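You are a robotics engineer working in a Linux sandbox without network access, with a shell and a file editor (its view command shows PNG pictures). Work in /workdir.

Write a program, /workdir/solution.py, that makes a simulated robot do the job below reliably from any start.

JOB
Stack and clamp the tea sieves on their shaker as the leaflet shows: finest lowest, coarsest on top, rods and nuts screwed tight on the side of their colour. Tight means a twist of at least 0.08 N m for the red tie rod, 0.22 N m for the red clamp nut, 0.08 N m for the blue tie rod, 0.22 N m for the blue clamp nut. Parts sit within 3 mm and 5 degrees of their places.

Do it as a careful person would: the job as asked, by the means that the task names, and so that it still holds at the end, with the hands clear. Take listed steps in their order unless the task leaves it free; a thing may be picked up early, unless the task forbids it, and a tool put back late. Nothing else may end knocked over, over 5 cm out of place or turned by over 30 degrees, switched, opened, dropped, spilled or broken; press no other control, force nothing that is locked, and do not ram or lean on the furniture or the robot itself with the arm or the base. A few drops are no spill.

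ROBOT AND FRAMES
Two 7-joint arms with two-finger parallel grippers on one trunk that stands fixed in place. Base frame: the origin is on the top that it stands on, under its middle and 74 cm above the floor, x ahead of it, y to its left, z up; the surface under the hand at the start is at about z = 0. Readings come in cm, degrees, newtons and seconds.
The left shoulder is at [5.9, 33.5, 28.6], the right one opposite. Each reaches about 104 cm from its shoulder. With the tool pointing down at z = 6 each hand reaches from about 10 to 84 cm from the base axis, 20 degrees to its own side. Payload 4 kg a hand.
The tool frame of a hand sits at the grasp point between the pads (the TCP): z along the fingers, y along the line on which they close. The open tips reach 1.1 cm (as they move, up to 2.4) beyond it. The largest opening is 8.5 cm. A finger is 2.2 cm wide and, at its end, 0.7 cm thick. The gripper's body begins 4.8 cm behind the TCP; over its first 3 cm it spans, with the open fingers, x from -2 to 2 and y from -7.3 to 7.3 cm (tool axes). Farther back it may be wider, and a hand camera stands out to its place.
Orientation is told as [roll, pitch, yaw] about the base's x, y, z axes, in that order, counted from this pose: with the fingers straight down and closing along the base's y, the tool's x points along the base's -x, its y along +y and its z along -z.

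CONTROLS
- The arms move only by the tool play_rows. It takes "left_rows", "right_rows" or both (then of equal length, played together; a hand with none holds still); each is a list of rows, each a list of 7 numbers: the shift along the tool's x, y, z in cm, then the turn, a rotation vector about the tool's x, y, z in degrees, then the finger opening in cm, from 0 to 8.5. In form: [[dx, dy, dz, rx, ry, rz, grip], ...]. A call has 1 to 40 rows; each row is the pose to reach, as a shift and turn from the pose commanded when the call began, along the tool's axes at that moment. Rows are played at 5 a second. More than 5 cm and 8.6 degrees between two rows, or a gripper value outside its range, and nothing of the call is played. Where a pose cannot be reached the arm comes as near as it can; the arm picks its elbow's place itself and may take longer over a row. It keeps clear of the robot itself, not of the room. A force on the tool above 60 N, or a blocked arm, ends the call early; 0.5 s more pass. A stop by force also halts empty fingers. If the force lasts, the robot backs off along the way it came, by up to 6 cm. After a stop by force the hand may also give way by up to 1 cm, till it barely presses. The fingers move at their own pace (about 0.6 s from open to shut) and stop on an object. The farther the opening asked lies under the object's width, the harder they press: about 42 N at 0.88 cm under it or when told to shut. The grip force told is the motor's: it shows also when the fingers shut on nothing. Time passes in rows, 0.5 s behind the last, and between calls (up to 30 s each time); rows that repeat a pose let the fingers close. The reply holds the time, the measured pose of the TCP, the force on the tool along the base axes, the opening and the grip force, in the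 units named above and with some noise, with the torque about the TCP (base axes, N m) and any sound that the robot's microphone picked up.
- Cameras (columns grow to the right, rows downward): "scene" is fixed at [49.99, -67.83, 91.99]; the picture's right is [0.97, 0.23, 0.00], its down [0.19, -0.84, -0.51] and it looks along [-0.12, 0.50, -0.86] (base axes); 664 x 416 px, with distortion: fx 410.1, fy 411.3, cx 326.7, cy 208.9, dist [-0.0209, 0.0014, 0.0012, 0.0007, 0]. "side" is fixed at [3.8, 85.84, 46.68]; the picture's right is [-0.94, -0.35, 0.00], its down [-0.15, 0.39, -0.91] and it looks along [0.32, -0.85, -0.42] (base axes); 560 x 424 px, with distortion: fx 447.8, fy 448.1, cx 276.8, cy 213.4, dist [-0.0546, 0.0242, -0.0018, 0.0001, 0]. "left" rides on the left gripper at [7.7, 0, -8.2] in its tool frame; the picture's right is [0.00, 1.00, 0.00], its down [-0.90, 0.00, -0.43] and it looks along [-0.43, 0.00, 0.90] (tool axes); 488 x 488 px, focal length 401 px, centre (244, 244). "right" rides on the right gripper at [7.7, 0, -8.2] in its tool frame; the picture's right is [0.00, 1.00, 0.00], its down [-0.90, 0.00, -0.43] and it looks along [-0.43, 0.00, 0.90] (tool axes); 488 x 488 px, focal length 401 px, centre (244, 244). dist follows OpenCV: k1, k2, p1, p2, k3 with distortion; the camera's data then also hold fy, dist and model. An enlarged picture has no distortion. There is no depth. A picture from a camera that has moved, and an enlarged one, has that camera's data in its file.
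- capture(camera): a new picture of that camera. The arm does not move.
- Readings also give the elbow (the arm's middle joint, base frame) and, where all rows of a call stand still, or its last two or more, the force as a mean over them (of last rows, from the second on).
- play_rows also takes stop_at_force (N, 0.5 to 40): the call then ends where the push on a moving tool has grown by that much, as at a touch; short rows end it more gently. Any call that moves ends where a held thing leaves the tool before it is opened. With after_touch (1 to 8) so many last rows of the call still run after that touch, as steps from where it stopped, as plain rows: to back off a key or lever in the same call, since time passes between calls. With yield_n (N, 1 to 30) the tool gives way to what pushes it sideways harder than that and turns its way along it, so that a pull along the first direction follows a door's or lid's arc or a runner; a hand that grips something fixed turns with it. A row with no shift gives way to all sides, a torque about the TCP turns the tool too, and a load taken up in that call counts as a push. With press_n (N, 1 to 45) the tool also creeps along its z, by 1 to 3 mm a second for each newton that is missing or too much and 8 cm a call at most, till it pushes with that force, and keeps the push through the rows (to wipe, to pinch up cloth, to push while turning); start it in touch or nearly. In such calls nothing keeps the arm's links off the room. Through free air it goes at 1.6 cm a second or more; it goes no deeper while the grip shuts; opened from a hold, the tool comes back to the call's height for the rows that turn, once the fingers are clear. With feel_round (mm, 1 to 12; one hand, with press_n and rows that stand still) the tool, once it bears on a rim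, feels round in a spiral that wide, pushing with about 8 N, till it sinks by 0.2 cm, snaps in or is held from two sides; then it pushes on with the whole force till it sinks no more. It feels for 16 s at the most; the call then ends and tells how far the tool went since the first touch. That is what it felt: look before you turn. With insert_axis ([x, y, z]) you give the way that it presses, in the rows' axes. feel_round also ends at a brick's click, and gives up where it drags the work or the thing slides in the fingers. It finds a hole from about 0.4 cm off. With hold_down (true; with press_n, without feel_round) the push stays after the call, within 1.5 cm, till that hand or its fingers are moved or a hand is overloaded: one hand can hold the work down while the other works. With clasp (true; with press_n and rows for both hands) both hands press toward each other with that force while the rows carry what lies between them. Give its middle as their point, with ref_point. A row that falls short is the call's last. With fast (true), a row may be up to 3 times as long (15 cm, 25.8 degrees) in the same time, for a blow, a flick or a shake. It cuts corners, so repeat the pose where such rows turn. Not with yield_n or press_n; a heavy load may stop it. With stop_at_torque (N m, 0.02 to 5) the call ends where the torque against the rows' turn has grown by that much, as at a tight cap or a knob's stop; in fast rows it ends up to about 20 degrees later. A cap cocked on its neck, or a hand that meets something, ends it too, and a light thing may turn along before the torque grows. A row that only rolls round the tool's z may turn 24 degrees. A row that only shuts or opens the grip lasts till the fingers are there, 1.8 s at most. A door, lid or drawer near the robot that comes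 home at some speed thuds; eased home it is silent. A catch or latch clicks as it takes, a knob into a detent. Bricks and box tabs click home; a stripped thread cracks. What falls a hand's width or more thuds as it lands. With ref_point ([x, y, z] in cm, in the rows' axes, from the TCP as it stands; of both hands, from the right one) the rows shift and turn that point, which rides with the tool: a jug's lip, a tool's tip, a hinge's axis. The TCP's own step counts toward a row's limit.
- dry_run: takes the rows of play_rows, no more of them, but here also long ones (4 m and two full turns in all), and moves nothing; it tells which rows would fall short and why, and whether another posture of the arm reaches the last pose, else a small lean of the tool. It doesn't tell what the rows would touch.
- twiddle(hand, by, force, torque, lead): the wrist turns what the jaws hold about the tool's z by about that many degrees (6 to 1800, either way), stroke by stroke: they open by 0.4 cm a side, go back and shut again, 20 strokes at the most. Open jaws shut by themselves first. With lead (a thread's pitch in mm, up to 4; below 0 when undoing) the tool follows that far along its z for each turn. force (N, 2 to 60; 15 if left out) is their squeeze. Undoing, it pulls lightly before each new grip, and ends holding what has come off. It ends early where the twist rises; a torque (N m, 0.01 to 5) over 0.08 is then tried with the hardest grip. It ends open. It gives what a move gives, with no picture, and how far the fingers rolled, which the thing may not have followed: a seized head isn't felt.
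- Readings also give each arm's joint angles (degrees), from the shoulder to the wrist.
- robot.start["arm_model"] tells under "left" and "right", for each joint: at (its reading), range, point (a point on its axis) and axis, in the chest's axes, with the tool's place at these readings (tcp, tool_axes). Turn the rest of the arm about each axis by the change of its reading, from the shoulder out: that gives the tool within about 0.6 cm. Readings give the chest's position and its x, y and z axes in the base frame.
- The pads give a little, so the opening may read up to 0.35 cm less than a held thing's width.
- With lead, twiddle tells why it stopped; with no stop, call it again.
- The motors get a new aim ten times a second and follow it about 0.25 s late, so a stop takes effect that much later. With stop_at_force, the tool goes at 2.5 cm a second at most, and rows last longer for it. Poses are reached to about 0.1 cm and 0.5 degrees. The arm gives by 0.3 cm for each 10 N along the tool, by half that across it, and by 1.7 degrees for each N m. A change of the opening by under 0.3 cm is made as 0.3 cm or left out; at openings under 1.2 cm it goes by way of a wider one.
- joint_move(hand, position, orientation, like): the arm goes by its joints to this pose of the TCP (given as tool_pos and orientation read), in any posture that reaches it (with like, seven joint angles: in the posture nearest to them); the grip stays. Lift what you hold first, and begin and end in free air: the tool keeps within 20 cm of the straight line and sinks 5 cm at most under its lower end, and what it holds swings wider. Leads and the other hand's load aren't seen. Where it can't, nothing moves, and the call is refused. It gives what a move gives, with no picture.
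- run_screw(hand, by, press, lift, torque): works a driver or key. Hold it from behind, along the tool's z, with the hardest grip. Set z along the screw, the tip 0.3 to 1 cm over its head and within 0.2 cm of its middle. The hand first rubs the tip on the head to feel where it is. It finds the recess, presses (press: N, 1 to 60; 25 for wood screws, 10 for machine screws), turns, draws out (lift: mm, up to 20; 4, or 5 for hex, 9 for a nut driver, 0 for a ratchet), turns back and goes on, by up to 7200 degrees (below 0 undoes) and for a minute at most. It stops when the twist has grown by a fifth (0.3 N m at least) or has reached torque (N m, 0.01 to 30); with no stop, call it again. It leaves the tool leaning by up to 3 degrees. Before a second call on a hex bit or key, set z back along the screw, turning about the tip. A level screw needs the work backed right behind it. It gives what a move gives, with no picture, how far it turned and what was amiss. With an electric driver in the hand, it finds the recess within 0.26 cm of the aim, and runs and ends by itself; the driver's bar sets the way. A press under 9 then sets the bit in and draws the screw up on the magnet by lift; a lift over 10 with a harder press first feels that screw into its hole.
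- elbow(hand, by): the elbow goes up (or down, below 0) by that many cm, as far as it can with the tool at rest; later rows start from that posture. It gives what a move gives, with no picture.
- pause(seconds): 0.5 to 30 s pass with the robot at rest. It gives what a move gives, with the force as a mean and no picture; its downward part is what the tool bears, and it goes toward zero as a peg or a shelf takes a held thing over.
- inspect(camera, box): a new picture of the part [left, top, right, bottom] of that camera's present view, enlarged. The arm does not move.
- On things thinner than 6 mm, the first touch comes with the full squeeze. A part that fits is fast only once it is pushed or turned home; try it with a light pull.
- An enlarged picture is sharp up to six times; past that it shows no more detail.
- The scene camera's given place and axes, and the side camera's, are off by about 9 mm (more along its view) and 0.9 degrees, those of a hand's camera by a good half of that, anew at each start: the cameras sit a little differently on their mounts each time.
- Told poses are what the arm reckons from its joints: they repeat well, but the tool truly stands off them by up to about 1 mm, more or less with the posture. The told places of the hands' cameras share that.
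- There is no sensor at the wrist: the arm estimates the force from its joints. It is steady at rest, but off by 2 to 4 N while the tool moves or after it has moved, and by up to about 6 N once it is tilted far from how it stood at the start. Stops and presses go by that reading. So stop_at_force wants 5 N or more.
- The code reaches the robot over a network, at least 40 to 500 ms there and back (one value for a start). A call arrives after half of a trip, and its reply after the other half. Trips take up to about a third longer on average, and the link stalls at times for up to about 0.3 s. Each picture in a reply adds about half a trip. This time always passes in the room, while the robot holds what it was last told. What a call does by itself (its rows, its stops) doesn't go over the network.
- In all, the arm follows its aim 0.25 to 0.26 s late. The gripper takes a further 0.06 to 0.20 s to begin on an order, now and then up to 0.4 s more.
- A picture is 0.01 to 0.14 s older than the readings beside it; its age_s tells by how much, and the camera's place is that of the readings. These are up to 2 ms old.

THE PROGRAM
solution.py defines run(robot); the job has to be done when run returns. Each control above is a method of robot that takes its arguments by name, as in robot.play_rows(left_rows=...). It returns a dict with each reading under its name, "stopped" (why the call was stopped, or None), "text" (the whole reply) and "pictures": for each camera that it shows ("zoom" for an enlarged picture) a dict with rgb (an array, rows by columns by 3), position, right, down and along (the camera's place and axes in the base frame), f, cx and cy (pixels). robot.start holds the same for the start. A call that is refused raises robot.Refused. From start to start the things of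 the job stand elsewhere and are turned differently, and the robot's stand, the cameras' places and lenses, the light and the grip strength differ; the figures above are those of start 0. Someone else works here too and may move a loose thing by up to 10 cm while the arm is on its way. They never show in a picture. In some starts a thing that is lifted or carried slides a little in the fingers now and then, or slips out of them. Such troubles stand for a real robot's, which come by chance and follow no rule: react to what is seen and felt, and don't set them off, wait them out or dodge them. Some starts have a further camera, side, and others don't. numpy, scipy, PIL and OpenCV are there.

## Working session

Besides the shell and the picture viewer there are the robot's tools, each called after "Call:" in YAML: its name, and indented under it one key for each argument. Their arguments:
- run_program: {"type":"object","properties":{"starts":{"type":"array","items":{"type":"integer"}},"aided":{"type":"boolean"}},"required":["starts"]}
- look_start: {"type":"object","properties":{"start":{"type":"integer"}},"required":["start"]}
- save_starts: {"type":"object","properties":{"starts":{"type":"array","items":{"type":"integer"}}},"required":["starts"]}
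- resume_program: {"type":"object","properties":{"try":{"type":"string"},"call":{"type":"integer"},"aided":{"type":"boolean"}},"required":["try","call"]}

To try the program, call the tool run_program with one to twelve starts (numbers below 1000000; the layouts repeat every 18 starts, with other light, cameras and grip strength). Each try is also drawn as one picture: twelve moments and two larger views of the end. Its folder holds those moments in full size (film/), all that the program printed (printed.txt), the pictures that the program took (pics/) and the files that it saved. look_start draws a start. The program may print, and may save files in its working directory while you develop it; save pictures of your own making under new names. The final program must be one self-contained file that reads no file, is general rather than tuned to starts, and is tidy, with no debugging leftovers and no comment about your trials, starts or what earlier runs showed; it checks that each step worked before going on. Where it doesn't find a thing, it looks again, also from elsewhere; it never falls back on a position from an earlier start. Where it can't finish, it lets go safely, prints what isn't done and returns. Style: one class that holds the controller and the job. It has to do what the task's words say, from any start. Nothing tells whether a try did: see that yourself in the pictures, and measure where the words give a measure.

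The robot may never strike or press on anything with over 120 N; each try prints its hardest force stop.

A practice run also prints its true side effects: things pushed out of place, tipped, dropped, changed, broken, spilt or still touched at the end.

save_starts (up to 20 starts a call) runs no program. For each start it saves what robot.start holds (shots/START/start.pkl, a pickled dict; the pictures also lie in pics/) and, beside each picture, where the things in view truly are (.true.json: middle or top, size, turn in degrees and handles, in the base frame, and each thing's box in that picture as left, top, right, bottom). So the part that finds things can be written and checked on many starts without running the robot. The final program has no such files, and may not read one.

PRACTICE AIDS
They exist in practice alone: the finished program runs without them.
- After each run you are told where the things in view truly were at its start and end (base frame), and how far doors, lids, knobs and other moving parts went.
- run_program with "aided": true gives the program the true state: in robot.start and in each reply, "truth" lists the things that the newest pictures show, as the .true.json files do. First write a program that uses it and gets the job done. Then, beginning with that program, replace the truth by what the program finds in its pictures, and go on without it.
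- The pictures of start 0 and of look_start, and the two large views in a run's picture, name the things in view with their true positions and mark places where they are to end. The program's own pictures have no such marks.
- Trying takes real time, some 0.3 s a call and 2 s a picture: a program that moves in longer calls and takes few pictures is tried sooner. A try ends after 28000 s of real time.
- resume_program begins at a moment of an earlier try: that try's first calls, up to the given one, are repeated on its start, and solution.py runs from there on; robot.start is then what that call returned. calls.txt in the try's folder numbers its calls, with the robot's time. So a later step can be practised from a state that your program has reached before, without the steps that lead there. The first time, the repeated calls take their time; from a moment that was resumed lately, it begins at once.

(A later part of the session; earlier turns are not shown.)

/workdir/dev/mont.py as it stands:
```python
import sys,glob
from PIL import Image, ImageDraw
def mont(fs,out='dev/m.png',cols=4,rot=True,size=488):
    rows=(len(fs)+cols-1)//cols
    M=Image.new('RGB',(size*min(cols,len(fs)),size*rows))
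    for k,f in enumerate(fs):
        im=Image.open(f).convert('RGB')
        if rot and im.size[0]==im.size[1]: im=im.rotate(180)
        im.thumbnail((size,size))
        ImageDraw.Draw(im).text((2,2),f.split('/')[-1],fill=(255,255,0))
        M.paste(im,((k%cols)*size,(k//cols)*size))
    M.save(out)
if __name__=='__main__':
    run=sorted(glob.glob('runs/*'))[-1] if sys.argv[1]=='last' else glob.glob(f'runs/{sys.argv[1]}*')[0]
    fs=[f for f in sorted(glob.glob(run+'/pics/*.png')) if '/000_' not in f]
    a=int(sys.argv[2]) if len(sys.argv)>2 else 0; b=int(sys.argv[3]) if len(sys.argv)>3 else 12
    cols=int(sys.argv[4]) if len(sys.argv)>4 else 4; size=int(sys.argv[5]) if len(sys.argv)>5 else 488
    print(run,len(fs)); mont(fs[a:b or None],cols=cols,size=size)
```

```bash
cd /workdir && python3 dev/mont.py last 0 6 3; python3 -c "
import json,glob
for s in (0,18,36,1,19,4,22):
    T={}
    for f in glob.glob(f'shots/{s}/pics/*.true.json'):
        for t in json.load(open(f))['things']:
            T[(t['name'],tuple(t['centre']))]=t
    print(s,len(T),' | '.join(f\"{k[0].replace(' test sieve','').replace('steel receiver ','').replace('clamp ','').replace('rubber ','').replace('brass ','').replace('tie ','')} {k[1][0]:.0f},{k[1][1]:.0f},{T[k]['foot_top_z'][0]}\" for k in sorted(T)))
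"
```

```text
runs/004_start0 6
0 16 blue 13,-17,0.0 | blue rod 32,-43,1.0 | washer 26,-30,1.8 | washer 27,-24,1.8 | bar 54,-35,0.0 | green 47,39,0.0 | orange 15,-0,0.0 | purple 31,16,0.0 | red nut 49,-20,0.0 | red 23,37,0.0 | red rod 33,-37,1.0 | buffer 21,-9,0.0 | buffer 46,-53,0.0 | sieve lid 54,25,0.0 | pan 49,12,0.0 | yellow 12,15,0.0
18 16 blue 13,-17,0.0 | blue rod 32,-43,1.0 | washer 26,-30,1.8 | washer 27,-24,1.8 | bar 54,-35,0.0 | green 47,39,0.0 | orange 15,-0,0.0 | purple 31,16,0.0 | red nut 49,-20,0.0 | red 23,37,0.0 | red rod 33,-37,1.0 | buffer 21,-9,0.0 | buffer 46,-53,0.0 | sieve lid 54,25,0.0 | pan 49,12,0.0 | yellow 12,15,0.0
36 16 blue 13,-17,0.0 | blue rod 32,-43,1.0 | washer 26,-30,1.8 | washer 27,-24,1.8 | bar 54,-35,0.0 | green 47,39,0.0 | orange 15,-0,0.0 | purple 31,16,0.0 | red nut 49,-20,0.0 | red 23,37,0.0 | red rod 33,-37,1.0 | buffer 21,-9,0.0 | buffer 46,-53,0.0 | sieve lid 54,25,0.0 | pan 49,12,0.0 | yellow 12,15,0.0
1 16 blue 15,14,0.0 | blue rod 33,-23,1.0 | washer 25,-6,1.8 | washer 25,-12,1.8 | bar 48,-14,0.0 | green 42,63,0.0 | orange 49,8,0.0 | purple 30,33,0.0 | red nut 35,-2,-0.3 | red 9,62,0.0 | red rod 32,-17,1.0 | buffer 15,-8,0.0 | buffer 36,-29,0.0 | sieve lid 47,50,0.0 | pan 49,29,0.0 | yellow 22,47,0.0
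19 16 blue 15,14,0.0 | blue rod 33,-23,1.0 | washer 25,-6,1.8 | washer 25,-12,1.8 | bar 48,-14,0.0 | green 42,63,0.0 | orange 49,8,0.0 | purple 30,33,0.0 | red nut 35,-2,-0.3 | red 9,62,0.0 | red rod 32,-17,1.0 | buffer 15,-8,0.0 | buffer 36,-29,0.0 | sieve lid 47,50,0.0 | pan 49,29,0.0 | yellow 22,47,0.0
4 16 blue 15,1,0.0 | blue rod 29,-44,1.0 | washer 22,-32,1.8 | washer 23,-26,1.8 | bar 50,1,0.0 | green 28,45,0.0 | orange 32,17,0.0 | purple 36,30,0.0 | red nut 47,6,-0.6 | red 20,31,0.0 | red rod 29,-38,1.0 | buffer 24,-39,1.0 | buffer 48,-43,0.0 | sieve lid 54,33,0.0 | pan 56,21,0.0 | yellow 21,13,0.0
22 16 blue 15,1,0.0 | blue rod 29,-44,1.0 | washer 22,-32,1.8 | washer 23,-26,1.8 | bar 50,1,0.0 | green 28,45,0.0 | orange 32,17,0.0 | purple 36,30,0.0 | red nut 47,6,-0.6 | red 20,31,0.0 | red rod 29,-38,1.0 | buffer 24,-39,1.0 | buffer 48,-43,0.0 | sieve lid 54,33,0.0 | pan 56,21,0.0 | yellow 21,13,0.0
```

View /workdir/dev/m.png

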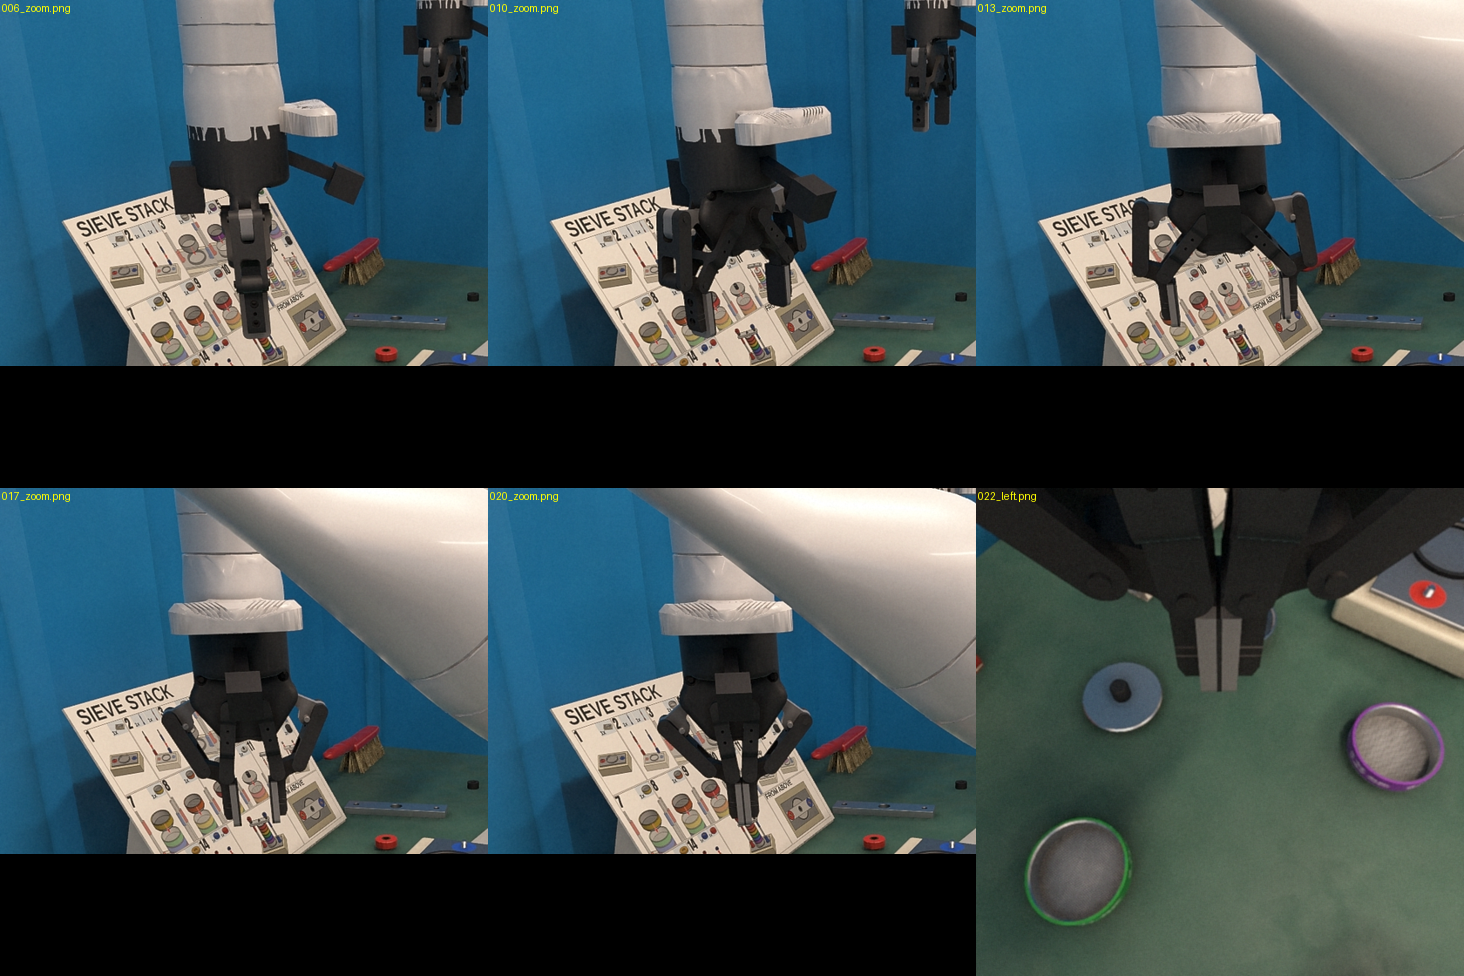

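```bash
cd /workdir && mkdir -p src && cat > dev/e2.py <<'EOF'
import numpy as np, cv2, pickle, time
from scipy.spatial.transform import Rotation as Rot
R0=np.diag([-1.,1.,-1.]); DOWN=np.array([0,0,-1.])
def wrap(a): return (a+180)%360-180
def frame(psi,tilt=(0,0,0)):
    c,s=np.cos(np.radians(psi)),np.sin(np.radians(psi))
    return Rot.from_rotvec(tilt,degrees=True).as_matrix()@np.array([[c,s,0],[s,-c,0],[0,0,-1.]])
def split(R):
    ax=np.cross(DOWN,R[:,2]); n=np.linalg.norm(ax)
    t=ax/n*np.degrees(np.arctan2(n,DOWN@R[:,2])) if n>1e-9 else np.zeros(3)
    x=Rot.from_rotvec(-t,degrees=True).apply(R[:,0])
    return np.degrees(np.arctan2(x[1],x[0])),t
BASE={'left':np.array([6,33.]),'right':np.array([6,-33.])}
class B:
    def __init__(s,robot):
        s.r=robot; s.last=robot.start; s.grip={h:min(8.5,s.last[h+'_finger_gap']) for h in('left','right')}
        for h in s.grip:
            if s.last[h+'_grip_force']>5: s.grip[h]=max(0,s.grip[h]-0.9)
        s.pics=[]
    def pose(s,h): return np.array(s.last[h+'_tool_pos'],float), Rot.from_euler('xyz',s.last[h+'_orientation'],degrees=True).as_matrix()@R0
    def call(s,name,**k):
        r=getattr(s.r,name)(**k)
        if 'left_tool_pos' in r: s.last=r
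        return r
    def show(s,h,tag=''):
        l=s.last
        extra={k:v for k,v in l.items() if not k.startswith(('left_','right_','chest','left joints','right joints')) and k not in('text','clock','pictures','truth','stopped','arm_model')}
        print(tag,'t',l['clock'],'p',l[h+'_tool_pos'],'o',l[h+'_orientation'],'F',l[h+'_wrist_force'],'T',l[h+'_wrist_torque'],'gap',l[h+'_finger_gap'],l[h+'_grip_force'],'q',[round(a) for a in l[h+'_joint angles']],l['stopped'] or '',extra or '')
    def polar(s,h,p):
        d=np.asarray(p)[:2]-BASE[h]; return np.hypot(*d),np.degrees(np.arctan2(d[1],d[0]))
    def play(s,h,poses,**k):
        for i in range(0,len(poses),40):
            p0,Rc=s.pose(h)
            rows=[[*map(float,Rc.T@(p-p0)),*map(float,Rot.from_matrix(Rc.T@R).as_rotvec(degrees=True)),float(s.grip[h])] for p,R in poses[i:i+40]]
            r=s.call('play_rows',**{h+'_rows':rows},**k)
            if r['stopped']: break
        return r
    def line(s,h,p,R=None,step=4.0,**k):
        p0,Rc=s.pose(h); R=Rc if R is None else R; p=np.array(p,float)
        rv=Rot.from_matrix(Rc.T@R).as_rotvec()
        n=int(max(1,np.ceil(np.linalg.norm(p-p0)/step),np.ceil(np.degrees(np.linalg.norm(rv))/8)))
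        return s.play(h,[(p0+(p-p0)*i/n,Rc@Rot.from_rotvec(rv*i/n).as_matrix()) for i in range(1,n+1)],**k)
    def swing(s,h,p,R,**k):
        p0,Rc=s.pose(h); p=np.array(p,float)
        def enc(p,R):
            r,a=s.polar(h,p); psi,t=split(R)
            return np.r_[r,a,p[2],wrap(psi-a),Rot.from_euler('z',-a,degrees=True).apply(t)]
        def dec(v):
            a=np.radians(v[1])
            return np.r_[BASE[h]+v[0]*np.array([np.cos(a),np.sin(a)]),v[2]],frame(v[3]+v[1],Rot.from_euler('z',a).apply(v[4:]))
        A,Z=enc(p0,Rc),enc(p,R)
        fine=[dec(A+(Z-A)*u) for u in np.linspace(0,1,21)]
        m=max(max(np.linalg.norm(a[0]-b[0])/4.3,np.degrees(Rot.from_matrix(a[1].T@b[1]).magnitude())/7.6) for a,b in zip(fine,fine[1:]))
        n=max(1,int(np.ceil(m*20)))
        return s.play(h,[dec(A+(Z-A)*i/n) for i in range(1,n+1)],**k)
    def setgrip(s,h,g):
        s.grip[h]=g
        return s.call('play_rows',**{h+'_rows':[[0,0,0,0,0,0,g]]*2})
    def snap(s,h,tag=''):
        pic=s.r.capture(camera=h)['pictures'][h]; pic['tag']=tag; pic['hand']=h
        if h in BASE: pic['tool']=s.pose(h); pic['q']=s.last[h+'_joint angles']
        s.pics.append(pic); return pic
    def save(s): pickle.dump(s.pics,open('pics.pkl','wb'))
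EOF
cat > dev/e3.py <<'EOF'
def run(robot):
    b=B(robot); t0=time.time()
    def view(h,az,r,z=56,lean=20):
        a=np.radians(az); u=np.array([np.cos(a),np.sin(a),0])
        R=frame(az,np.cross(DOWN,u)*lean)
        return np.r_[BASE[h],z]+u*r-R@[7.7,0,-8.2],R
    for h in BASE:
        p,R=b.pose(h); r,az=b.polar(h,p); u=(p[:2]-BASE[h])/r
        b.line(h,np.r_[BASE[h]+u*min(r,40),42]); b.show(h)
    for h,sg in (('left',1),('right',-1)):
        b.swing(h,*view(h,sg*70,30)); b.show(h)
    b.snap('scene')
    for h,sg in (('left',1),('right',-1)):
        for az,r in ((70,30),(25,38),(-22,38),(-65,28)):
            b.swing(h,*view(h,sg*az,r)); b.show(h); b.snap(h,'survey')
        b.swing(h,*view(h,sg*60,30)); b.show(h)
    b.save(); print(time.time()-t0)
EOF
cat dev/e2.py dev/e3.py > solution.py
```

```text
(no output)
```

Call:
run_program:
  starts: [8,9]
  aided: true

```text
start 8: the program ran to its end; ended at 48 s after 23 calls; force stops 0; side effects: none; picture: runs/006_start8/film.png
truly, at the start (base frame, cm): steel receiver pan middle [44.7, 5.3, 1.3], turned -119.0 degrees; purple test sieve middle [16.9, 14.0, 1.3], turned 119.0 degrees; blue test sieve middle [12.7, -2.1, 1.3], turned -23.0 degrees; green test sieve middle [29.0, 14.5, 1.3], turned 76.0 degrees; yellow test sieve middle [32.2, -1.0, 1.3], turned 7.0 degrees; red test sieve middle [3.5, 19.0, 1.3], turned 75.0 degrees; sieve lid middle [44.6, 20.3, 1.4], turned 6.0 degrees; clamp bar middle [14.2, -55.8, 0.6], turned 12.0 degrees; rubber buffer middle [27.2, -64.3, 0.6], turned -62.0 degrees; brass washer middle [30.7, -36.3, 2.0], turned -85.0 degrees; rubber buffer middle [9.0, -43.3, 0.6], turned -76.0 degrees; brass washer middle [31.2, -42.3, 2.0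], turned -85.0 degrees; red tie rod middle [38.6, -47.7, 10.1], turned -85.0 degrees; blue tie rod middle [39.1, -53.7, 10.1], turned -85.0 degrees; red clamp nut middle [7.3, -10.7, 0.8], turned -170.0 degrees; blue clamp nut middle [46.5, -14.2, 0.8], turned 114.0 degrees
truly, at the end (base frame, cm): steel receiver pan middle [44.7, 5.3, 1.3], turned -119.0 degrees; purple test sieve middle [16.9, 14.0, 1.3], turned 119.0 degrees; blue test sieve middle [12.7, -2.1, 1.3], turned -23.0 degrees; green test sieve middle [29.0, 14.5, 1.3], turned 76.0 degrees; yellow test sieve middle [32.2, -1.0, 1.3], turned 7.0 degrees; orange test sieve middle [15.1, -23.6, 1.3], turned -115.0 degrees; red test sieve middle [3.5, 19.0, 1.3], turned 75.0 degrees; sieve lid middle [44.6, 20.3, 1.4], turned 6.0 degrees; clamp bar middle [14.2, -55.8, 0.6], turned 12.0 degrees; rubber buffer middle [27.2, -64.3, 0.6], turned -62.0 degrees; brass washer middle [30.7, -36.3, 2.0], turned -85.0 degrees; rubber buffer middle [9.0, -43.3, 0.6], turned -76.0 degrees; brass washer middle [31.2, -42.3, 2.0], turned -85.0 degrees; red tie rod middle [38.6, -47.7, 10.1], turned -85.0 degrees; blue tie rod middle [39.1, -53.7, 10.1], turned -85.0 degrees; red clamp nut middle [7.3, -10.7, 0.8], turned -170.0 degrees
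 t 2.8 p [36.21, 6.71, 41.96] o [0.0, 0.0, 0.0] F [-0.8, 0.2, -0.5] T [0.13, -0.23, -0.09] gap 8.52 0.1 q [25, 13, -21, 72, 5, 96, 134]  
 t 4.4 p [37.67, -57.31, 42.01] o [-0.1, -0.2, 0.0] F [0.1, -0.6, -0.2] T [0.09, 0.15, -0.21] gap 8.52 0.0 q [-18, 12, 27, 73, -6, 96, -137]  
 t 12.5 p [14.72, 57.05, 45.63] o [0.2, 20.0, -109.8] F [0.5, -0.4, 1.1] T [0.02, -0.12, 0.11] gap 8.52 0.0 q [-42, -24, 14, 99, 10, 84, -14]  
 t 16.4 p [14.8, -56.96, 45.72] o [0.1, 20.1, 110.1] F [0.5, -0.4, 0.9] T [0.2, 0.36, -0.15] gap 8.52 0.1 q [-14, -28, 23, 99, 22, 89, -30]  
 t 17.7 p [14.72, 57.04, 45.63] o [0.2, 20.0, -109.8] F [0.4, -0.5, 1.0] T [0.04, -0.13, 0.09] gap 8.52 0.1 q [-42, -24, 14, 99, 10, 84, -14]  
 t 21.0 p [36.34, 47.28, 45.56] o [-0.2, 19.6, -155.1] F [-0.5, 0.8, -0.1] T [-0.01, -0.12, -0.05] gap 8.52 0.1 q [-23, -11, 2, 92, 1, 79, 0]  
 t 24.2 p [37.11, 20.33, 45.65] o [-0.3, 20.1, 158.0] F [-1.6, -0.1, 1.3] T [0.26, -0.15, 0.04] gap 8.52 0.1 q [-3, -11, -18, 92, -6, 79, 6]  
 t 26.9 p [15.85, 11.78, 45.7] o [0.1, 20.3, 114.8] F [0.4, -0.7, -0.7] T [0.1, 0.09, 0.01] gap 8.52 0.1 q [15, -28, -18, 100, -19, 90, 30]  
 t 32.2 p [18.97, 55.06, 45.76] o [-0.2, 20.1, -120.3] F [0.3, 1.5, -0.3] T [-0.18, -0.02, 0.05] gap 8.52 0.0 q [-33, -23, 12, 99, 10, 84, -14]  
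 t 33.1 p [14.73, -57.07, 45.61] o [0.1, 20.0, 109.9] F [1.1, 0.5, 0.9] T [0.01, 0.54, -0.1] gap 8.52 0.1 q [-14, -28, 24, 100, 22, 89, -30]  
 t 36.4 p [36.32, -47.09, 45.76] o [-0.1, 20.3, 155.3] F [-0.2, -0.9, -1.5] T [0.16, 0.09, -0.33] gap 8.52 0.0 q [5, -13, 22, 93, 8, 79, -8]  
 t 39.7 p [37.26, -20.4, 45.69] o [-0.1, 19.7, -158.3] F [-0.7, -0.5, -0.3] T [0.11, 0.12, -0.13] gap 8.52 0.0 q [26, -11, 3, 92, 1, 79, -1]  
 t 42.2 p [15.87, -11.8, 45.64] o [0.2, 20.5, -114.8] F [0.6, -2.0, -1.6] T [0.48, 0.27, 0.12] gap 8.52 0.2 q [41, -26, -9, 100, -9, 85, 14]  
 t 47.5 p [18.91, -54.98, 45.85] o [0.3, 20.0, 120.4] F [-1.1, 0.5, -0.5] T [0.0, -0.02, -0.1] gap 8.52 0.1 q [-8, -27, 22, 99, 20, 88, -28]  
52.04278349876404

start 9: the program ran to its end; ended at 43 s after 23 calls; force stops 0; side effects: none; picture: runs/006_start9/film.png
truly, at the start (base frame, cm): steel receiver pan middle [47.9, 5.5, 1.3], turned -91.0 degrees; purple test sieve middle [33.5, 8.2, 1.3], turned -38.0 degrees; blue test sieve middle [15.0, -8.2, 1.3], turned -155.0 degrees; green test sieve middle [31.2, 27.7, 1.3], turned -108.0 degrees; yellow test sieve middle [20.9, 10.9, 1.3], turned -43.0 degrees; orange test sieve middle [46.0, -34.4, 1.3], turned 57.0 degrees; red test sieve middle [8.7, 17.4, 1.3], turned -2.0 degrees; sieve lid middle [54.9, 19.6, 1.4], turned -128.0 degrees; clamp bar middle [42.3, -54.8, 0.6], turned 116.0 degrees; rubber buffer middle [54.0, -41.3, 0.6], turned 94.0 degrees; brass washer middle [23.4, -34.4, 2.0], turned -101.0 degrees; rubber buffer middle [22.6, -23.5, 0.6], turned 36.0 degrees; brass washer middle [22.2, -40.3, 2.0], turned -101.0 degrees; red tie rod middle [28.0, -47.5, 10.1], turned -101.0 degrees; blue tie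 rod middle [26.9, -53.4, 10.1], turned -101.0 degrees; red clamp nut middle [15.4, -17.9, 0.8], turned -49.0 degrees
truly, at the end (base frame, cm): steel receiver pan middle [47.9, 5.5, 1.3], turned -91.0 degrees; purple test sieve middle [33.5, 8.2, 1.3], turned -38.0 degrees; blue test sieve middle [15.0, -8.2, 1.3], turned -155.0 degrees; green test sieve middle [31.2, 27.7, 1.3], turned -108.0 degrees; yellow test sieve middle [20.9, 10.9, 1.3], turned -43.0 degrees; orange test sieve middle [46.0, -34.4, 1.3], turned 57.0 degrees; red test sieve middle [8.7, 17.4, 1.3], turned -2.0 degrees; sieve lid middle [54.9, 19.6, 1.4], turned -128.0 degrees; clamp bar middle [42.3, -54.8, 0.6], turned 116.0 degrees; rubber buffer middle [54.0, -41.3, 0.6], turned 94.0 degrees; brass washer middle [23.4, -34.4, 2.0], turned -101.0 degrees; rubber buffer middle [22.6, -23.5, 0.6], turned 36.0 degrees; brass washer middle [22.2, -40.3, 2.0], turned -101.0 degrees; red tie rod middle [28.0, -47.5, 10.1], turned -101.0 degrees; blue tie rod middle [26.9, -53.4, 10.1], turned -101.0 degrees; red clamp nut middle [15.4, -17.9, 0.8], turned -49.0 degrees
 t 1.2 p [38.97, 10.39, 42.01] o [-0.1, -0.1, 0.1] F [3.5, -0.1, -1.4] T [0.25, 0.5, -0.01] gap 8.52 0.1 q [21, 13, -18, 72, 4, 96, 142]  
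 t 2.4 p [36.81, -27.57, 41.99] o [0.2, -0.1, -0.1] F [-0.2, 0.3, -1.2] T [-0.1, -0.04, 0.06] gap 8.52 0.0 q [117, -29, 68, 88, 27, 102, 134]  
 t 9.7 p [14.77, 57.07, 45.58] o [0.0, 20.2, -109.6] F [1.5, 0.4, 2.5] T [-0.02, 0.28, -0.01] gap 8.52 0.0 q [-43, -24, 13, 99, 10, 84, -14]  
 t 16.9 p [14.76, -57.04, 45.7] o [-0.1, 20.0, 109.9] F [0.7, 0.4, -0.9] T [-0.23, 0.17, 0.01] gap 8.52 0.0 q [-8, -29, 26, 99, 24, 91, -34]  
 t 17.8 p [14.74, 56.97, 45.6] o [0.0, 19.7, -110.3] F [1.9, 1.1, 2.0] T [-0.1, 0.27, 0.0] gap 8.52 0.0 q [-42, -23, 13, 99, 10, 84, -13]  
 t 20.7 p [36.38, 47.28, 45.71] o [0.2, 20.1, -154.8] F [1.3, 1.1, -1.1] T [-0.1, 0.01, -0.03] gap 8.52 0.1 q [-24, -11, 1, 92, 0, 79, 0]  
 t 23.5 p [37.2, 20.41, 45.64] o [-0.2, 19.9, 157.9] F [0.5, 1.5, -2.9] T [-0.25, -0.26, -0.07] gap 8.52 0.0 q [-4, -11, -19, 92, -6, 79, 7]  
 t 25.9 p [15.95, 11.72, 45.74] o [0.0, 20.1, 115.0] F [2.5, 1.0, -2.3] T [-0.13, 0.3, -0.27] gap 8.52 0.1 q [14, -28, -19, 100, -20, 90, 30]  
 t 30.1 p [18.75, 55.11, 45.58] o [-0.1, 19.8, -120.0] F [1.2, 0.3, 0.8] T [-0.06, 0.06, 0.02] gap 8.52 0.0 q [-36, -23, 12, 99, 9, 84, -12]  
 t 30.9 p [14.77, -57.03, 45.61] o [0.0, 19.9, 110.1] F [0.1, -0.1, -1.1] T [-0.12, 0.12, 0.01] gap 8.52 0.1 q [-7, -29, 26, 100, 24, 91, -35]  
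 t 33.8 p [36.4, -47.31, 45.78] o [0.0, 19.9, 154.9] F [-0.1, 0.0, -1.1] T [-0.21, -0.14, 0.03] gap 8.52 0.1 q [15, -14, 28, 93, 10, 80, -11]  
 t 36.6 p [37.2, -20.42, 45.54] o [0.2, 20.3, -158.1] F [0.0, -0.4, -1.3] T [0.03, -0.06, 0.25] gap 8.52 0.0 q [33, -12, 8, 93, 3, 78, -3]  
 t 38.8 p [15.88, -11.74, 45.69] o [0.0, 19.8, -115.0] F [0.7, -0.1, 0.2] T [-0.06, -0.01, 0.3] gap 8.52 0.1 q [50, -25, -6, 100, -6, 85, 9]  
 t 42.9 p [18.92, -55.12, 45.61] o [-0.3, 19.8, 120.0] F [1.1, -1.3, -1.1] T [-0.03, 0.17, 0.03] gap 8.52 0.1 q [1, -29, 25, 99, 23, 90, -33]  
47.659995555877686
```

```bash
cd /workdir; ls runs/; python3 dev/mont.py 005 1 9 4
```

```text
002_start0
003_start0
004_start0
006_start8
006_start9Traceback (most recent call last):
  File "/workdir/dev/mont.py", line 14, in <module>
    run=sorted(glob.glob('runs/*'))[-1] if sys.argv[1]=='last' else glob.glob(f'runs/{sys.argv[1]}*')[0]
                                                                    ~~~~~~~~~~~~~~~~~~~~~~~~~~~~~~~~~^^^
IndexError: list index out of range
```

View /workdir/dev/m.png

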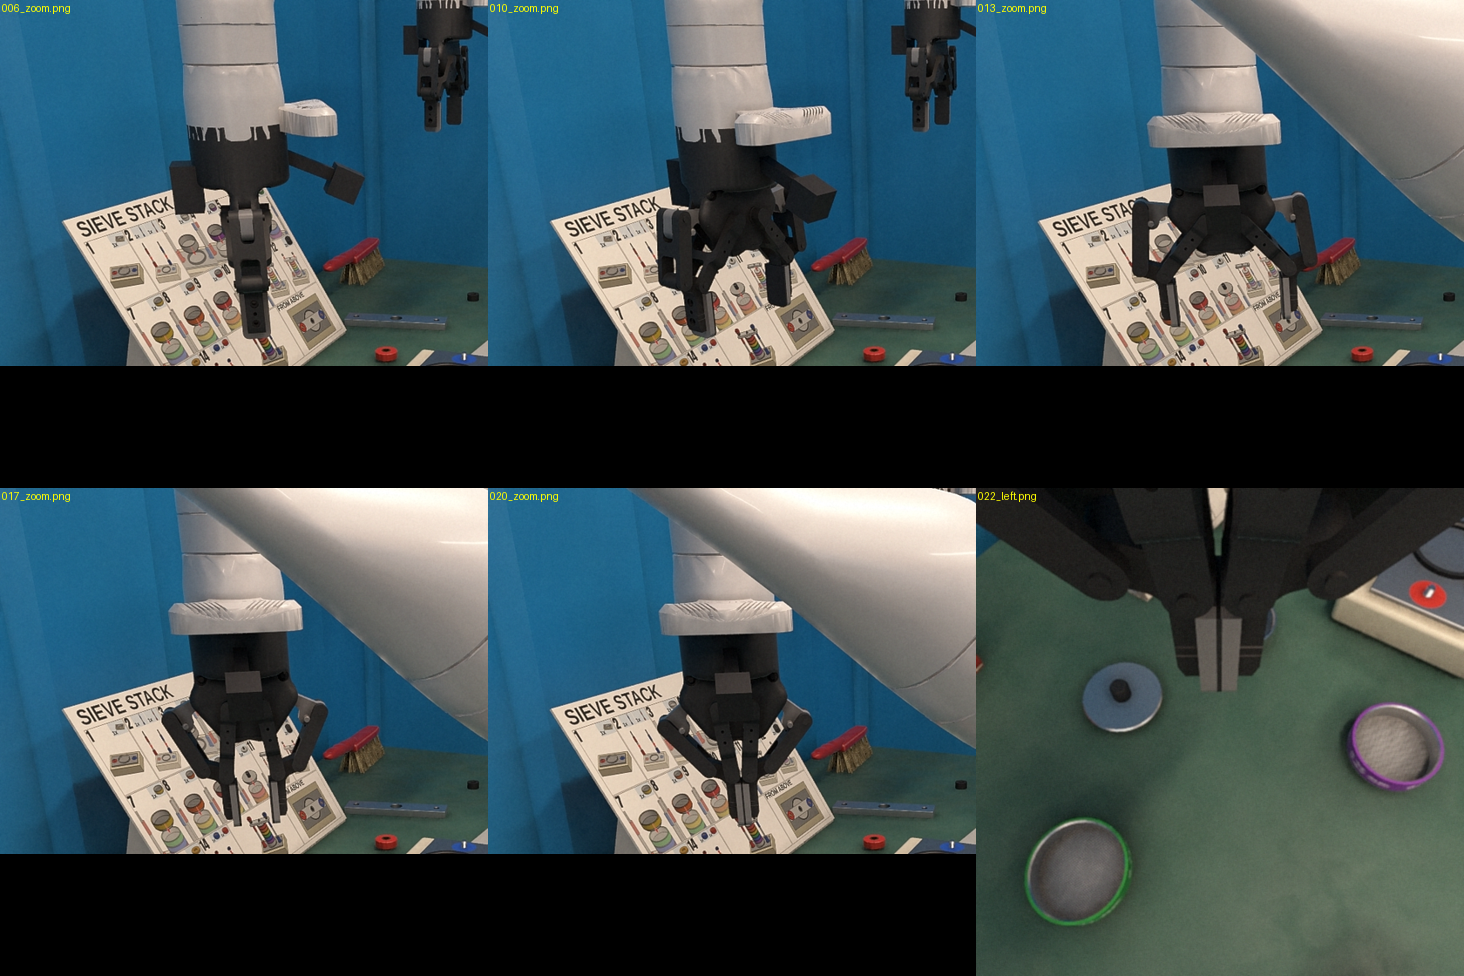

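```bash
cd /workdir && ls runs/006_start8; python3 dev/mont.py 006_start8 1 9 4; df -h /workdir | tail -1
```

```text
calls.txt
film
film.png
pics
pics.pkl
printed.txt
solution.py
runs/006_start8 9
/dev/vda        252G  1.5G   80G   2% /
```

View /workdir/dev/m.png

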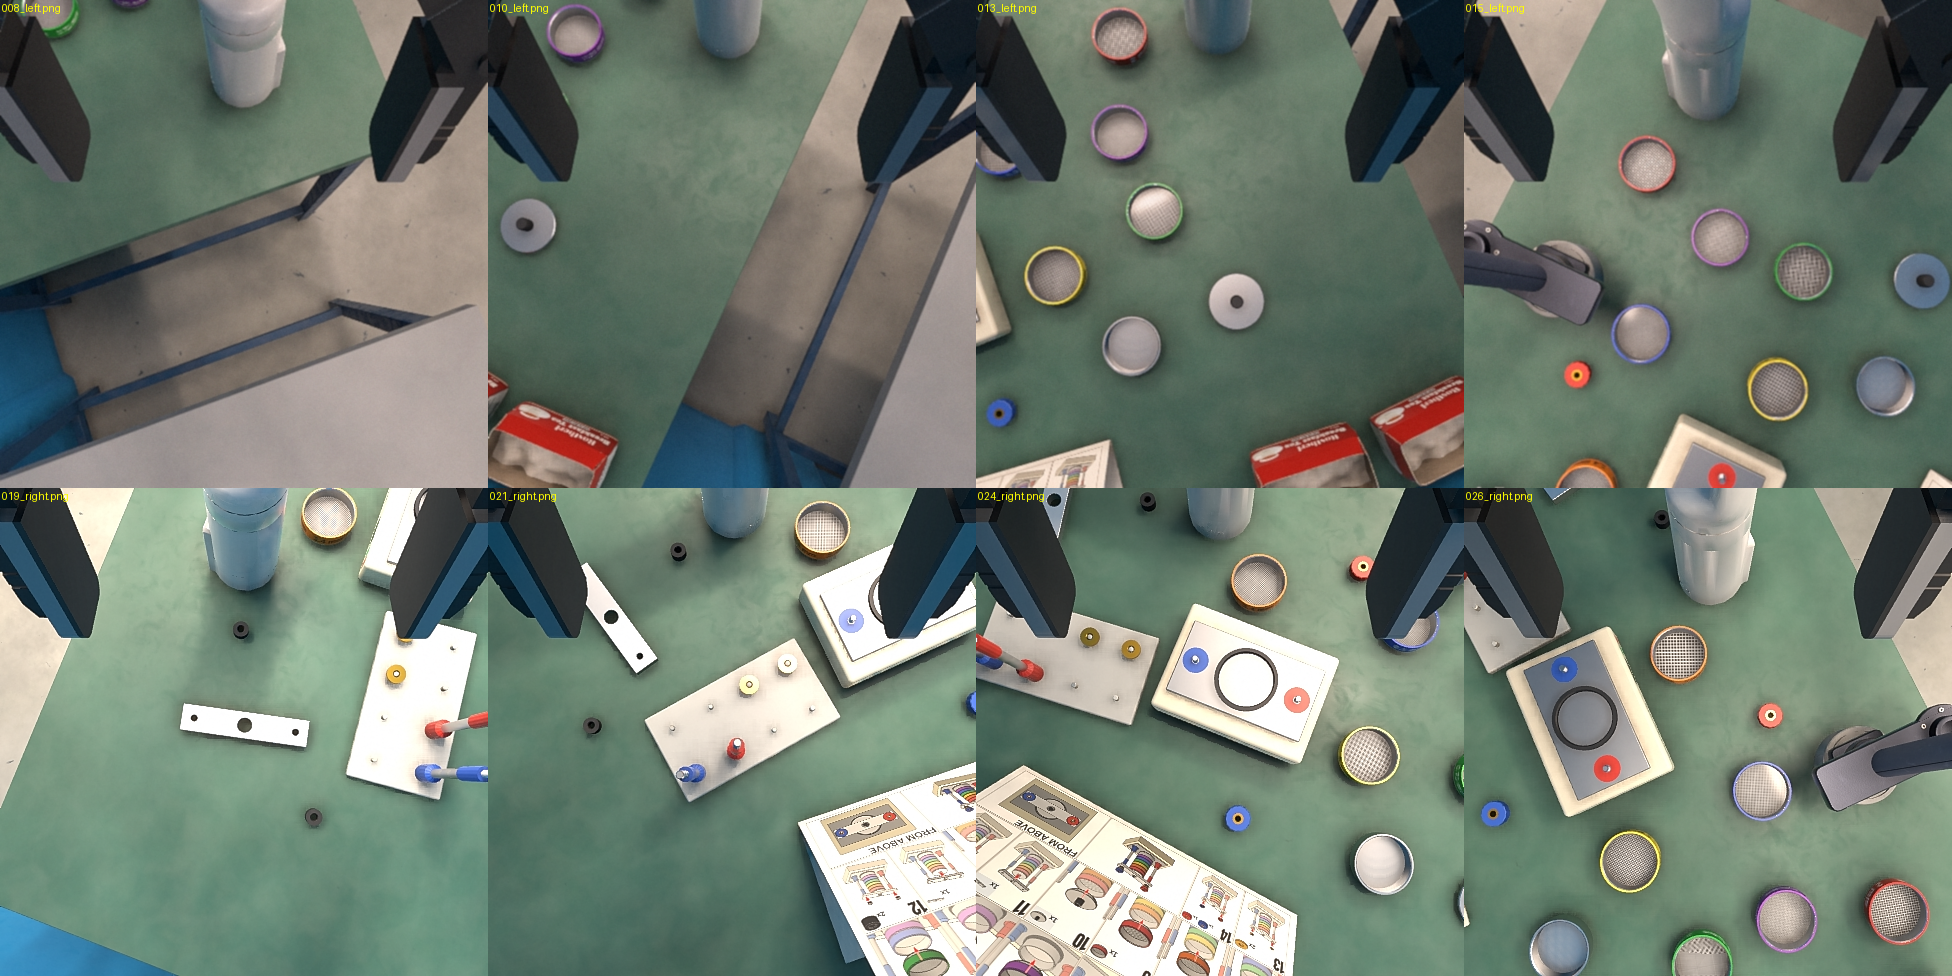

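```bash
cd /workdir && cat > dev/v1.py <<'EOF'
from types import SimpleNamespace as Bag
from scipy import ndimage
def mkview(pic):
    A=np.array([pic['right'],pic['down'],pic['along']]).T
    u,_,vt=np.linalg.svd(A); A=u@vt
    return Bag(rgb=pic['rgb'].astype(np.float32),eye=np.array(pic['position'],float),axes=A,K=np.array([[pic['f'],0,pic['cx']-.5],[0,pic['f'],pic['cy']-.5],[0,0,1]]))
def project(v,P):
    q=(np.asarray(P)-v.eye)@v.axes@v.K.T
    return q[...,:2]/q[...,2:]
def plan(v,scale=8):
    half=v.eye[2]*0.95; n=int(2*half*scale); o=v.eye[:2]-half
    H=v.K@v.axes.T@np.array([[1/scale,0,o[0]-v.eye[0]],[0,1/scale,o[1]-v.eye[1]],[0,0,-v.eye[2]]])
    im=cv2.warpPerspective(v.rgb,H,(n,n),flags=cv2.INTER_LINEAR|cv2.WARP_INVERSE_MAP,borderMode=cv2.BORDER_REPLICATE)
    ok=cv2.warpPerspective(np.ones(v.rgb.shape[:2],np.uint8),H,(n,n),flags=cv2.INTER_NEAREST|cv2.WARP_INVERSE_MAP)
    return im,ok,o
def field(im):
    g=cv2.GaussianBlur(np.log(im+25),(0,0),0.8)
    gx=cv2.Sobel(g,cv2.CV_32F,1,0)/8; gy=cv2.Sobel(g,cv2.CV_32F,0,1)/8
    xx,yy,xy=(gx*gx).sum(2),(gy*gy).sum(2),(gx*gy).sum(2)
    n=xx+yy+0.06**2
    return (xx-yy)/n,2*xy/n
def ringscore(F,r):
    m=int(r+3); y,x=np.mgrid[-m:m+1,-m:m+1]; d=np.hypot(x,y); a=np.arctan2(y,x)
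    w=np.exp(-.5*((d-r)/.6)**2); w/=w.sum()
    return cv2.filter2D(F[0],-1,w*np.cos(2*a))+cv2.filter2D(F[1],-1,w*np.sin(2*a))
def sample(v,P):
    uv=project(v,P).astype(np.float32).reshape(1,-1,2)
    return cv2.remap(v.rgb,uv,None,cv2.INTER_LINEAR)[0].reshape(*np.shape(P)[:-1],3)
def find_shaker(views):
    best=(0,None,None)
    for v in views:
        im,ok,o=plan(v); F=[f*ok for f in field(im)]
        k=v.eye[2]/(v.eye[2]-5.5)
        S=np.minimum(ringscore(F,4.3*k*8),ringscore(F,3.7*k*8))
        for j,i in np.argwhere((S==ndimage.maximum_filter(S,15))&(S>.25)):
            c=v.eye[:2]+(o+np.array([i,j])/8-v.eye[:2])/k
            a=np.radians(np.arange(0,360,2.)); u=np.c_[np.cos(a),np.sin(a),0*a]
            col=sample(v,np.r_[c,5]+7*u[:,None]+1.25*u[None,::12])+20
            red=np.clip(np.log(col[...,0]/col[...,1:].max(-1)),-.1,.3).mean(1); blue=np.clip(np.log(col[...,2]/col[...,:2].max(-1)),-.1,.3).mean(1)
            sc=np.minimum(red,np.roll(blue,90))+.2*(red+np.roll(blue,90)); m=sc.argmax()
            if sc[m]*S[j,i]>best[0]: best=(sc[m]*S[j,i],c,m*2.)
    return best
EOF
cat > dev/t.py <<'EOF'
import numpy as np,cv2,pickle,time
exec(open('dev/v1.py').read())
for r in ('006_start8','006_start9'):
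    P=[p for p in pickle.load(open(f'runs/{r}/pics.pkl','rb')) if p['tag']=='survey']
    t=time.time()
    for p in P:
        v=mkview(p); tp,tR=p['tool']
        print(p['hand'],find_shaker([v]),np.round(tR.T@(v.eye-tp),2),np.round(tR.T@v.axes[:,2],4),np.round(tR.T@v.axes[:,0],4))
    print(time.time()-t)
EOF
python3 dev/t.py
```

```text
left (0, None, None) [ 7.74 -0.01 -8.17] [-4.301e-01  5.000e-04  9.028e-01] [-5.e-04  1.e+00 -8.e-04]
left (0, None, None) [ 7.71 -0.   -8.19] [-0.431  -0.001   0.9023] [-1.e-03  1.e+00  6.e-04]
left (0, None, None) [ 7.68 -0.04 -8.19] [-4.307e-01  4.000e-04  9.025e-01] [-0.0013  1.     -0.0011]
left (0, None, None) [ 7.68 -0.05 -8.17] [-4.302e-01  5.000e-04  9.027e-01] [-3.e-04  1.e+00 -7.e-04]
right (0, None, None) [ 7.7   0.04 -8.03] [-4.296e-01 -5.000e-04  9.030e-01] [-0.001  1.     0.   ]
right (0, None, None) [ 7.66  0.12 -8.04] [-0.4307 -0.      0.9025] [-8.e-04  1.e+00 -3.e-04]
right (np.float32(0.28973758), array([ 29.08373173, -20.12284062]), np.float64(88.0)) [ 7.59  0.07 -8.06] [-4.306e-01  7.000e-04  9.026e-01] [-2.e-04  1.e+00 -9.e-04]
right (np.float32(0.25168014), array([ 29.37795761, -20.26492104]), np.float64(88.0)) [ 7.6   0.   -7.99] [-0.4359 -0.0014  0.9   ] [-5.0e-04  1.0e+00  1.3e-03]
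1.4096338748931885
left (0, None, None) [ 7.67 -0.03 -8.18] [-4.311e-01 -7.000e-04  9.023e-01] [-1.9e-03  1.0e+00 -1.0e-04]
left (np.float32(0.012331636), array([34.37734389, 11.4063091 ]), np.float64(308.0)) [ 7.68  0.01 -8.2 ] [-0.4309 -0.001   0.9024] [-1.4e-03  1.0e+00  4.0e-04]
left (0, None, None) [ 7.69  0.01 -8.18] [-4.311e-01  5.000e-04  9.023e-01] [-0.0016  1.     -0.0013]
left (np.float32(0.015031749), array([ 34.16695896, -14.40464525]), np.float64(88.0)) [ 7.72  0.02 -8.14] [-0.4312  0.0025  0.9022] [-2.0e-04  1.0e+00 -2.9e-03]
right (0, None, None) [ 7.65 -0.1  -8.05] [-0.4296  0.0016  0.903 ] [-5.e-04  1.e+00 -2.e-03]
right (np.float32(0.042631228), array([ 34.38874218, -15.06298704]), np.float64(328.0)) [ 7.7  -0.04 -8.03] [-4.304e-01  5.000e-04  9.026e-01] [-0.0014  1.     -0.0012]
right (np.float32(0.26449415), array([ 34.25440761, -15.22499318]), np.float64(88.0)) [ 7.7   0.02 -8.03] [-4.309e-01  3.000e-04  9.024e-01] [-0.0021  1.     -0.0013]
right (np.float32(0.25669694), array([ 34.38714417, -15.75028915]), np.float64(88.0)) [ 7.71  0.11 -8.04] [-0.4312 -0.0027  0.9023] [-0.0019  1.      0.002 ]
1.388397455215454
```

```bash
cd /workdir && cat > dev/t.py <<'EOF'
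exec(open('dev/e2.py').read()); exec(open('dev/v1.py').read())
np.set_printoptions(suppress=True,linewidth=200)
for s in range(0,18,3):
    d=pickle.load(open(f'shots/{s}/start.pkl','rb')); o=[]
    for h in BASE:
        v=mkview(d['pictures'][h]); m=d['arm_model'][h]
        tp=np.array(d[h+'_tool_pos']); tR=np.array(m['tool_axes']).T
        o+=[np.round(tR.T@(v.eye-tp),2),np.round(tR.T@v.axes[:,2],4),np.round(tR.T@v.axes[:,0],4)]
    print(s,*o)
EOF
python3 dev/t.py
cat > dev/e3.py <<'EOF'
import sys
def run(robot):
    sys.stdout=open('log.txt','w',buffering=1)
    b=B(robot); t0=time.time()
    def view(h,az,r,z=56,lean=20):
        a=np.radians(az); u=np.array([np.cos(a),np.sin(a),0])
        R=frame(az,np.cross(DOWN,u)*lean)
        return np.r_[BASE[h],z]+u*r-R@[7.7,0,-8.2],R
    for h in BASE:
        p,R=b.pose(h); r,az=b.polar(h,p); u=(p[:2]-BASE[h])/r
        b.line(h,np.r_[BASE[h]+u*min(r,40),42]); b.show(h)
    for h,sg in (('left',1),('right',-1)):
        b.swing(h,*view(h,sg*70,30)); b.show(h)
    b.snap('scene')
    for h,sg in (('left',1),('right',-1)):
        for az,r in ((70,30),(25,38),(-22,38),(-65,28)):
            b.swing(h,*view(h,sg*az,r)); b.show(h); b.snap(h,'survey')
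        b.swing(h,*view(h,sg*60,30)); b.show(h)
    sc,c,yaw=find_shaker([mkview(p) for p in b.pics if p['tag']=='survey']); print(sc,c,yaw)
    u=np.array([np.cos(np.radians(yaw)),np.sin(np.radians(yaw))])
    for h,sg in (('left',1),('right',-1)):
        r,az=b.polar(h,c)
        for w,z,off in ((-110,30,5),(-110,18,0),(0,18,0),(110,18,0),(110,30,-5),(0,30,0)):
            p=np.r_[c+u*off,z]
            b.swing(h,p,frame(az+w)); b.show(h,f'{np.round(p,2)} {wrap(az+w+180):.1f}\n')
            b.call('pause',seconds=0.5); b.show(h)
            if w==0:
                b.call('pause',seconds=1); b.show(h)
                for k in range(3):
                    b.line(h,p,frame(az+w)); b.show(h,'corr')
            b.snap(h,'cal')['shaker']=(c,yaw)
        b.swing(h,*view(h,sg*60,30)); b.show(h)
    b.save(); print(time.time()-t0)
EOF
cat dev/e2.py dev/v1.py dev/e3.py > solution.py
```

```text
0 [ 7.71  0.04 -8.16] [-0.4311  0.0002  0.9023] [-0.0001  1.     -0.0003] [ 7.73 -0.08 -8.05] [-0.4311  0.0002  0.9023] [-0.0003  1.     -0.0003]
3 [ 7.67 -0.   -8.15] [-0.4306  0.001   0.9025] [ 0.0003  1.     -0.0009] [ 7.73  0.06 -8.04] [-0.4306  0.0009  0.9026] [ 0.0006  1.     -0.0007]
6 [ 7.69  0.03 -8.18] [-0.4314 -0.0011  0.9022] [-0.0017  1.      0.0004] [ 7.76 -0.02 -8.01] [-0.4313 -0.001   0.9022] [-0.0015  1.      0.0004]
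9 [ 7.71  0.01 -8.21] [-0.4292 -0.0012  0.9032] [-0.0018  1.      0.0005] [ 7.64  0.01 -8.04] [-0.429  -0.0013  0.9033] [-0.0021  1.      0.0005]
12 [ 7.66 -0.03 -8.16] [-0.4303 -0.0007  0.9027] [-0.0016  1.      0.    ] [ 7.77  0.03 -8.06] [-0.4305 -0.0008  0.9026] [-0.0018  1.      0.    ]
15 [ 7.68  0.01 -8.17] [-0.4303  0.0004  0.9027] [-0.0001  1.     -0.0005] [ 7.76  0.02 -8.05] [-0.4305  0.0002  0.9026] [ 0.      1.     -0.0003]
```

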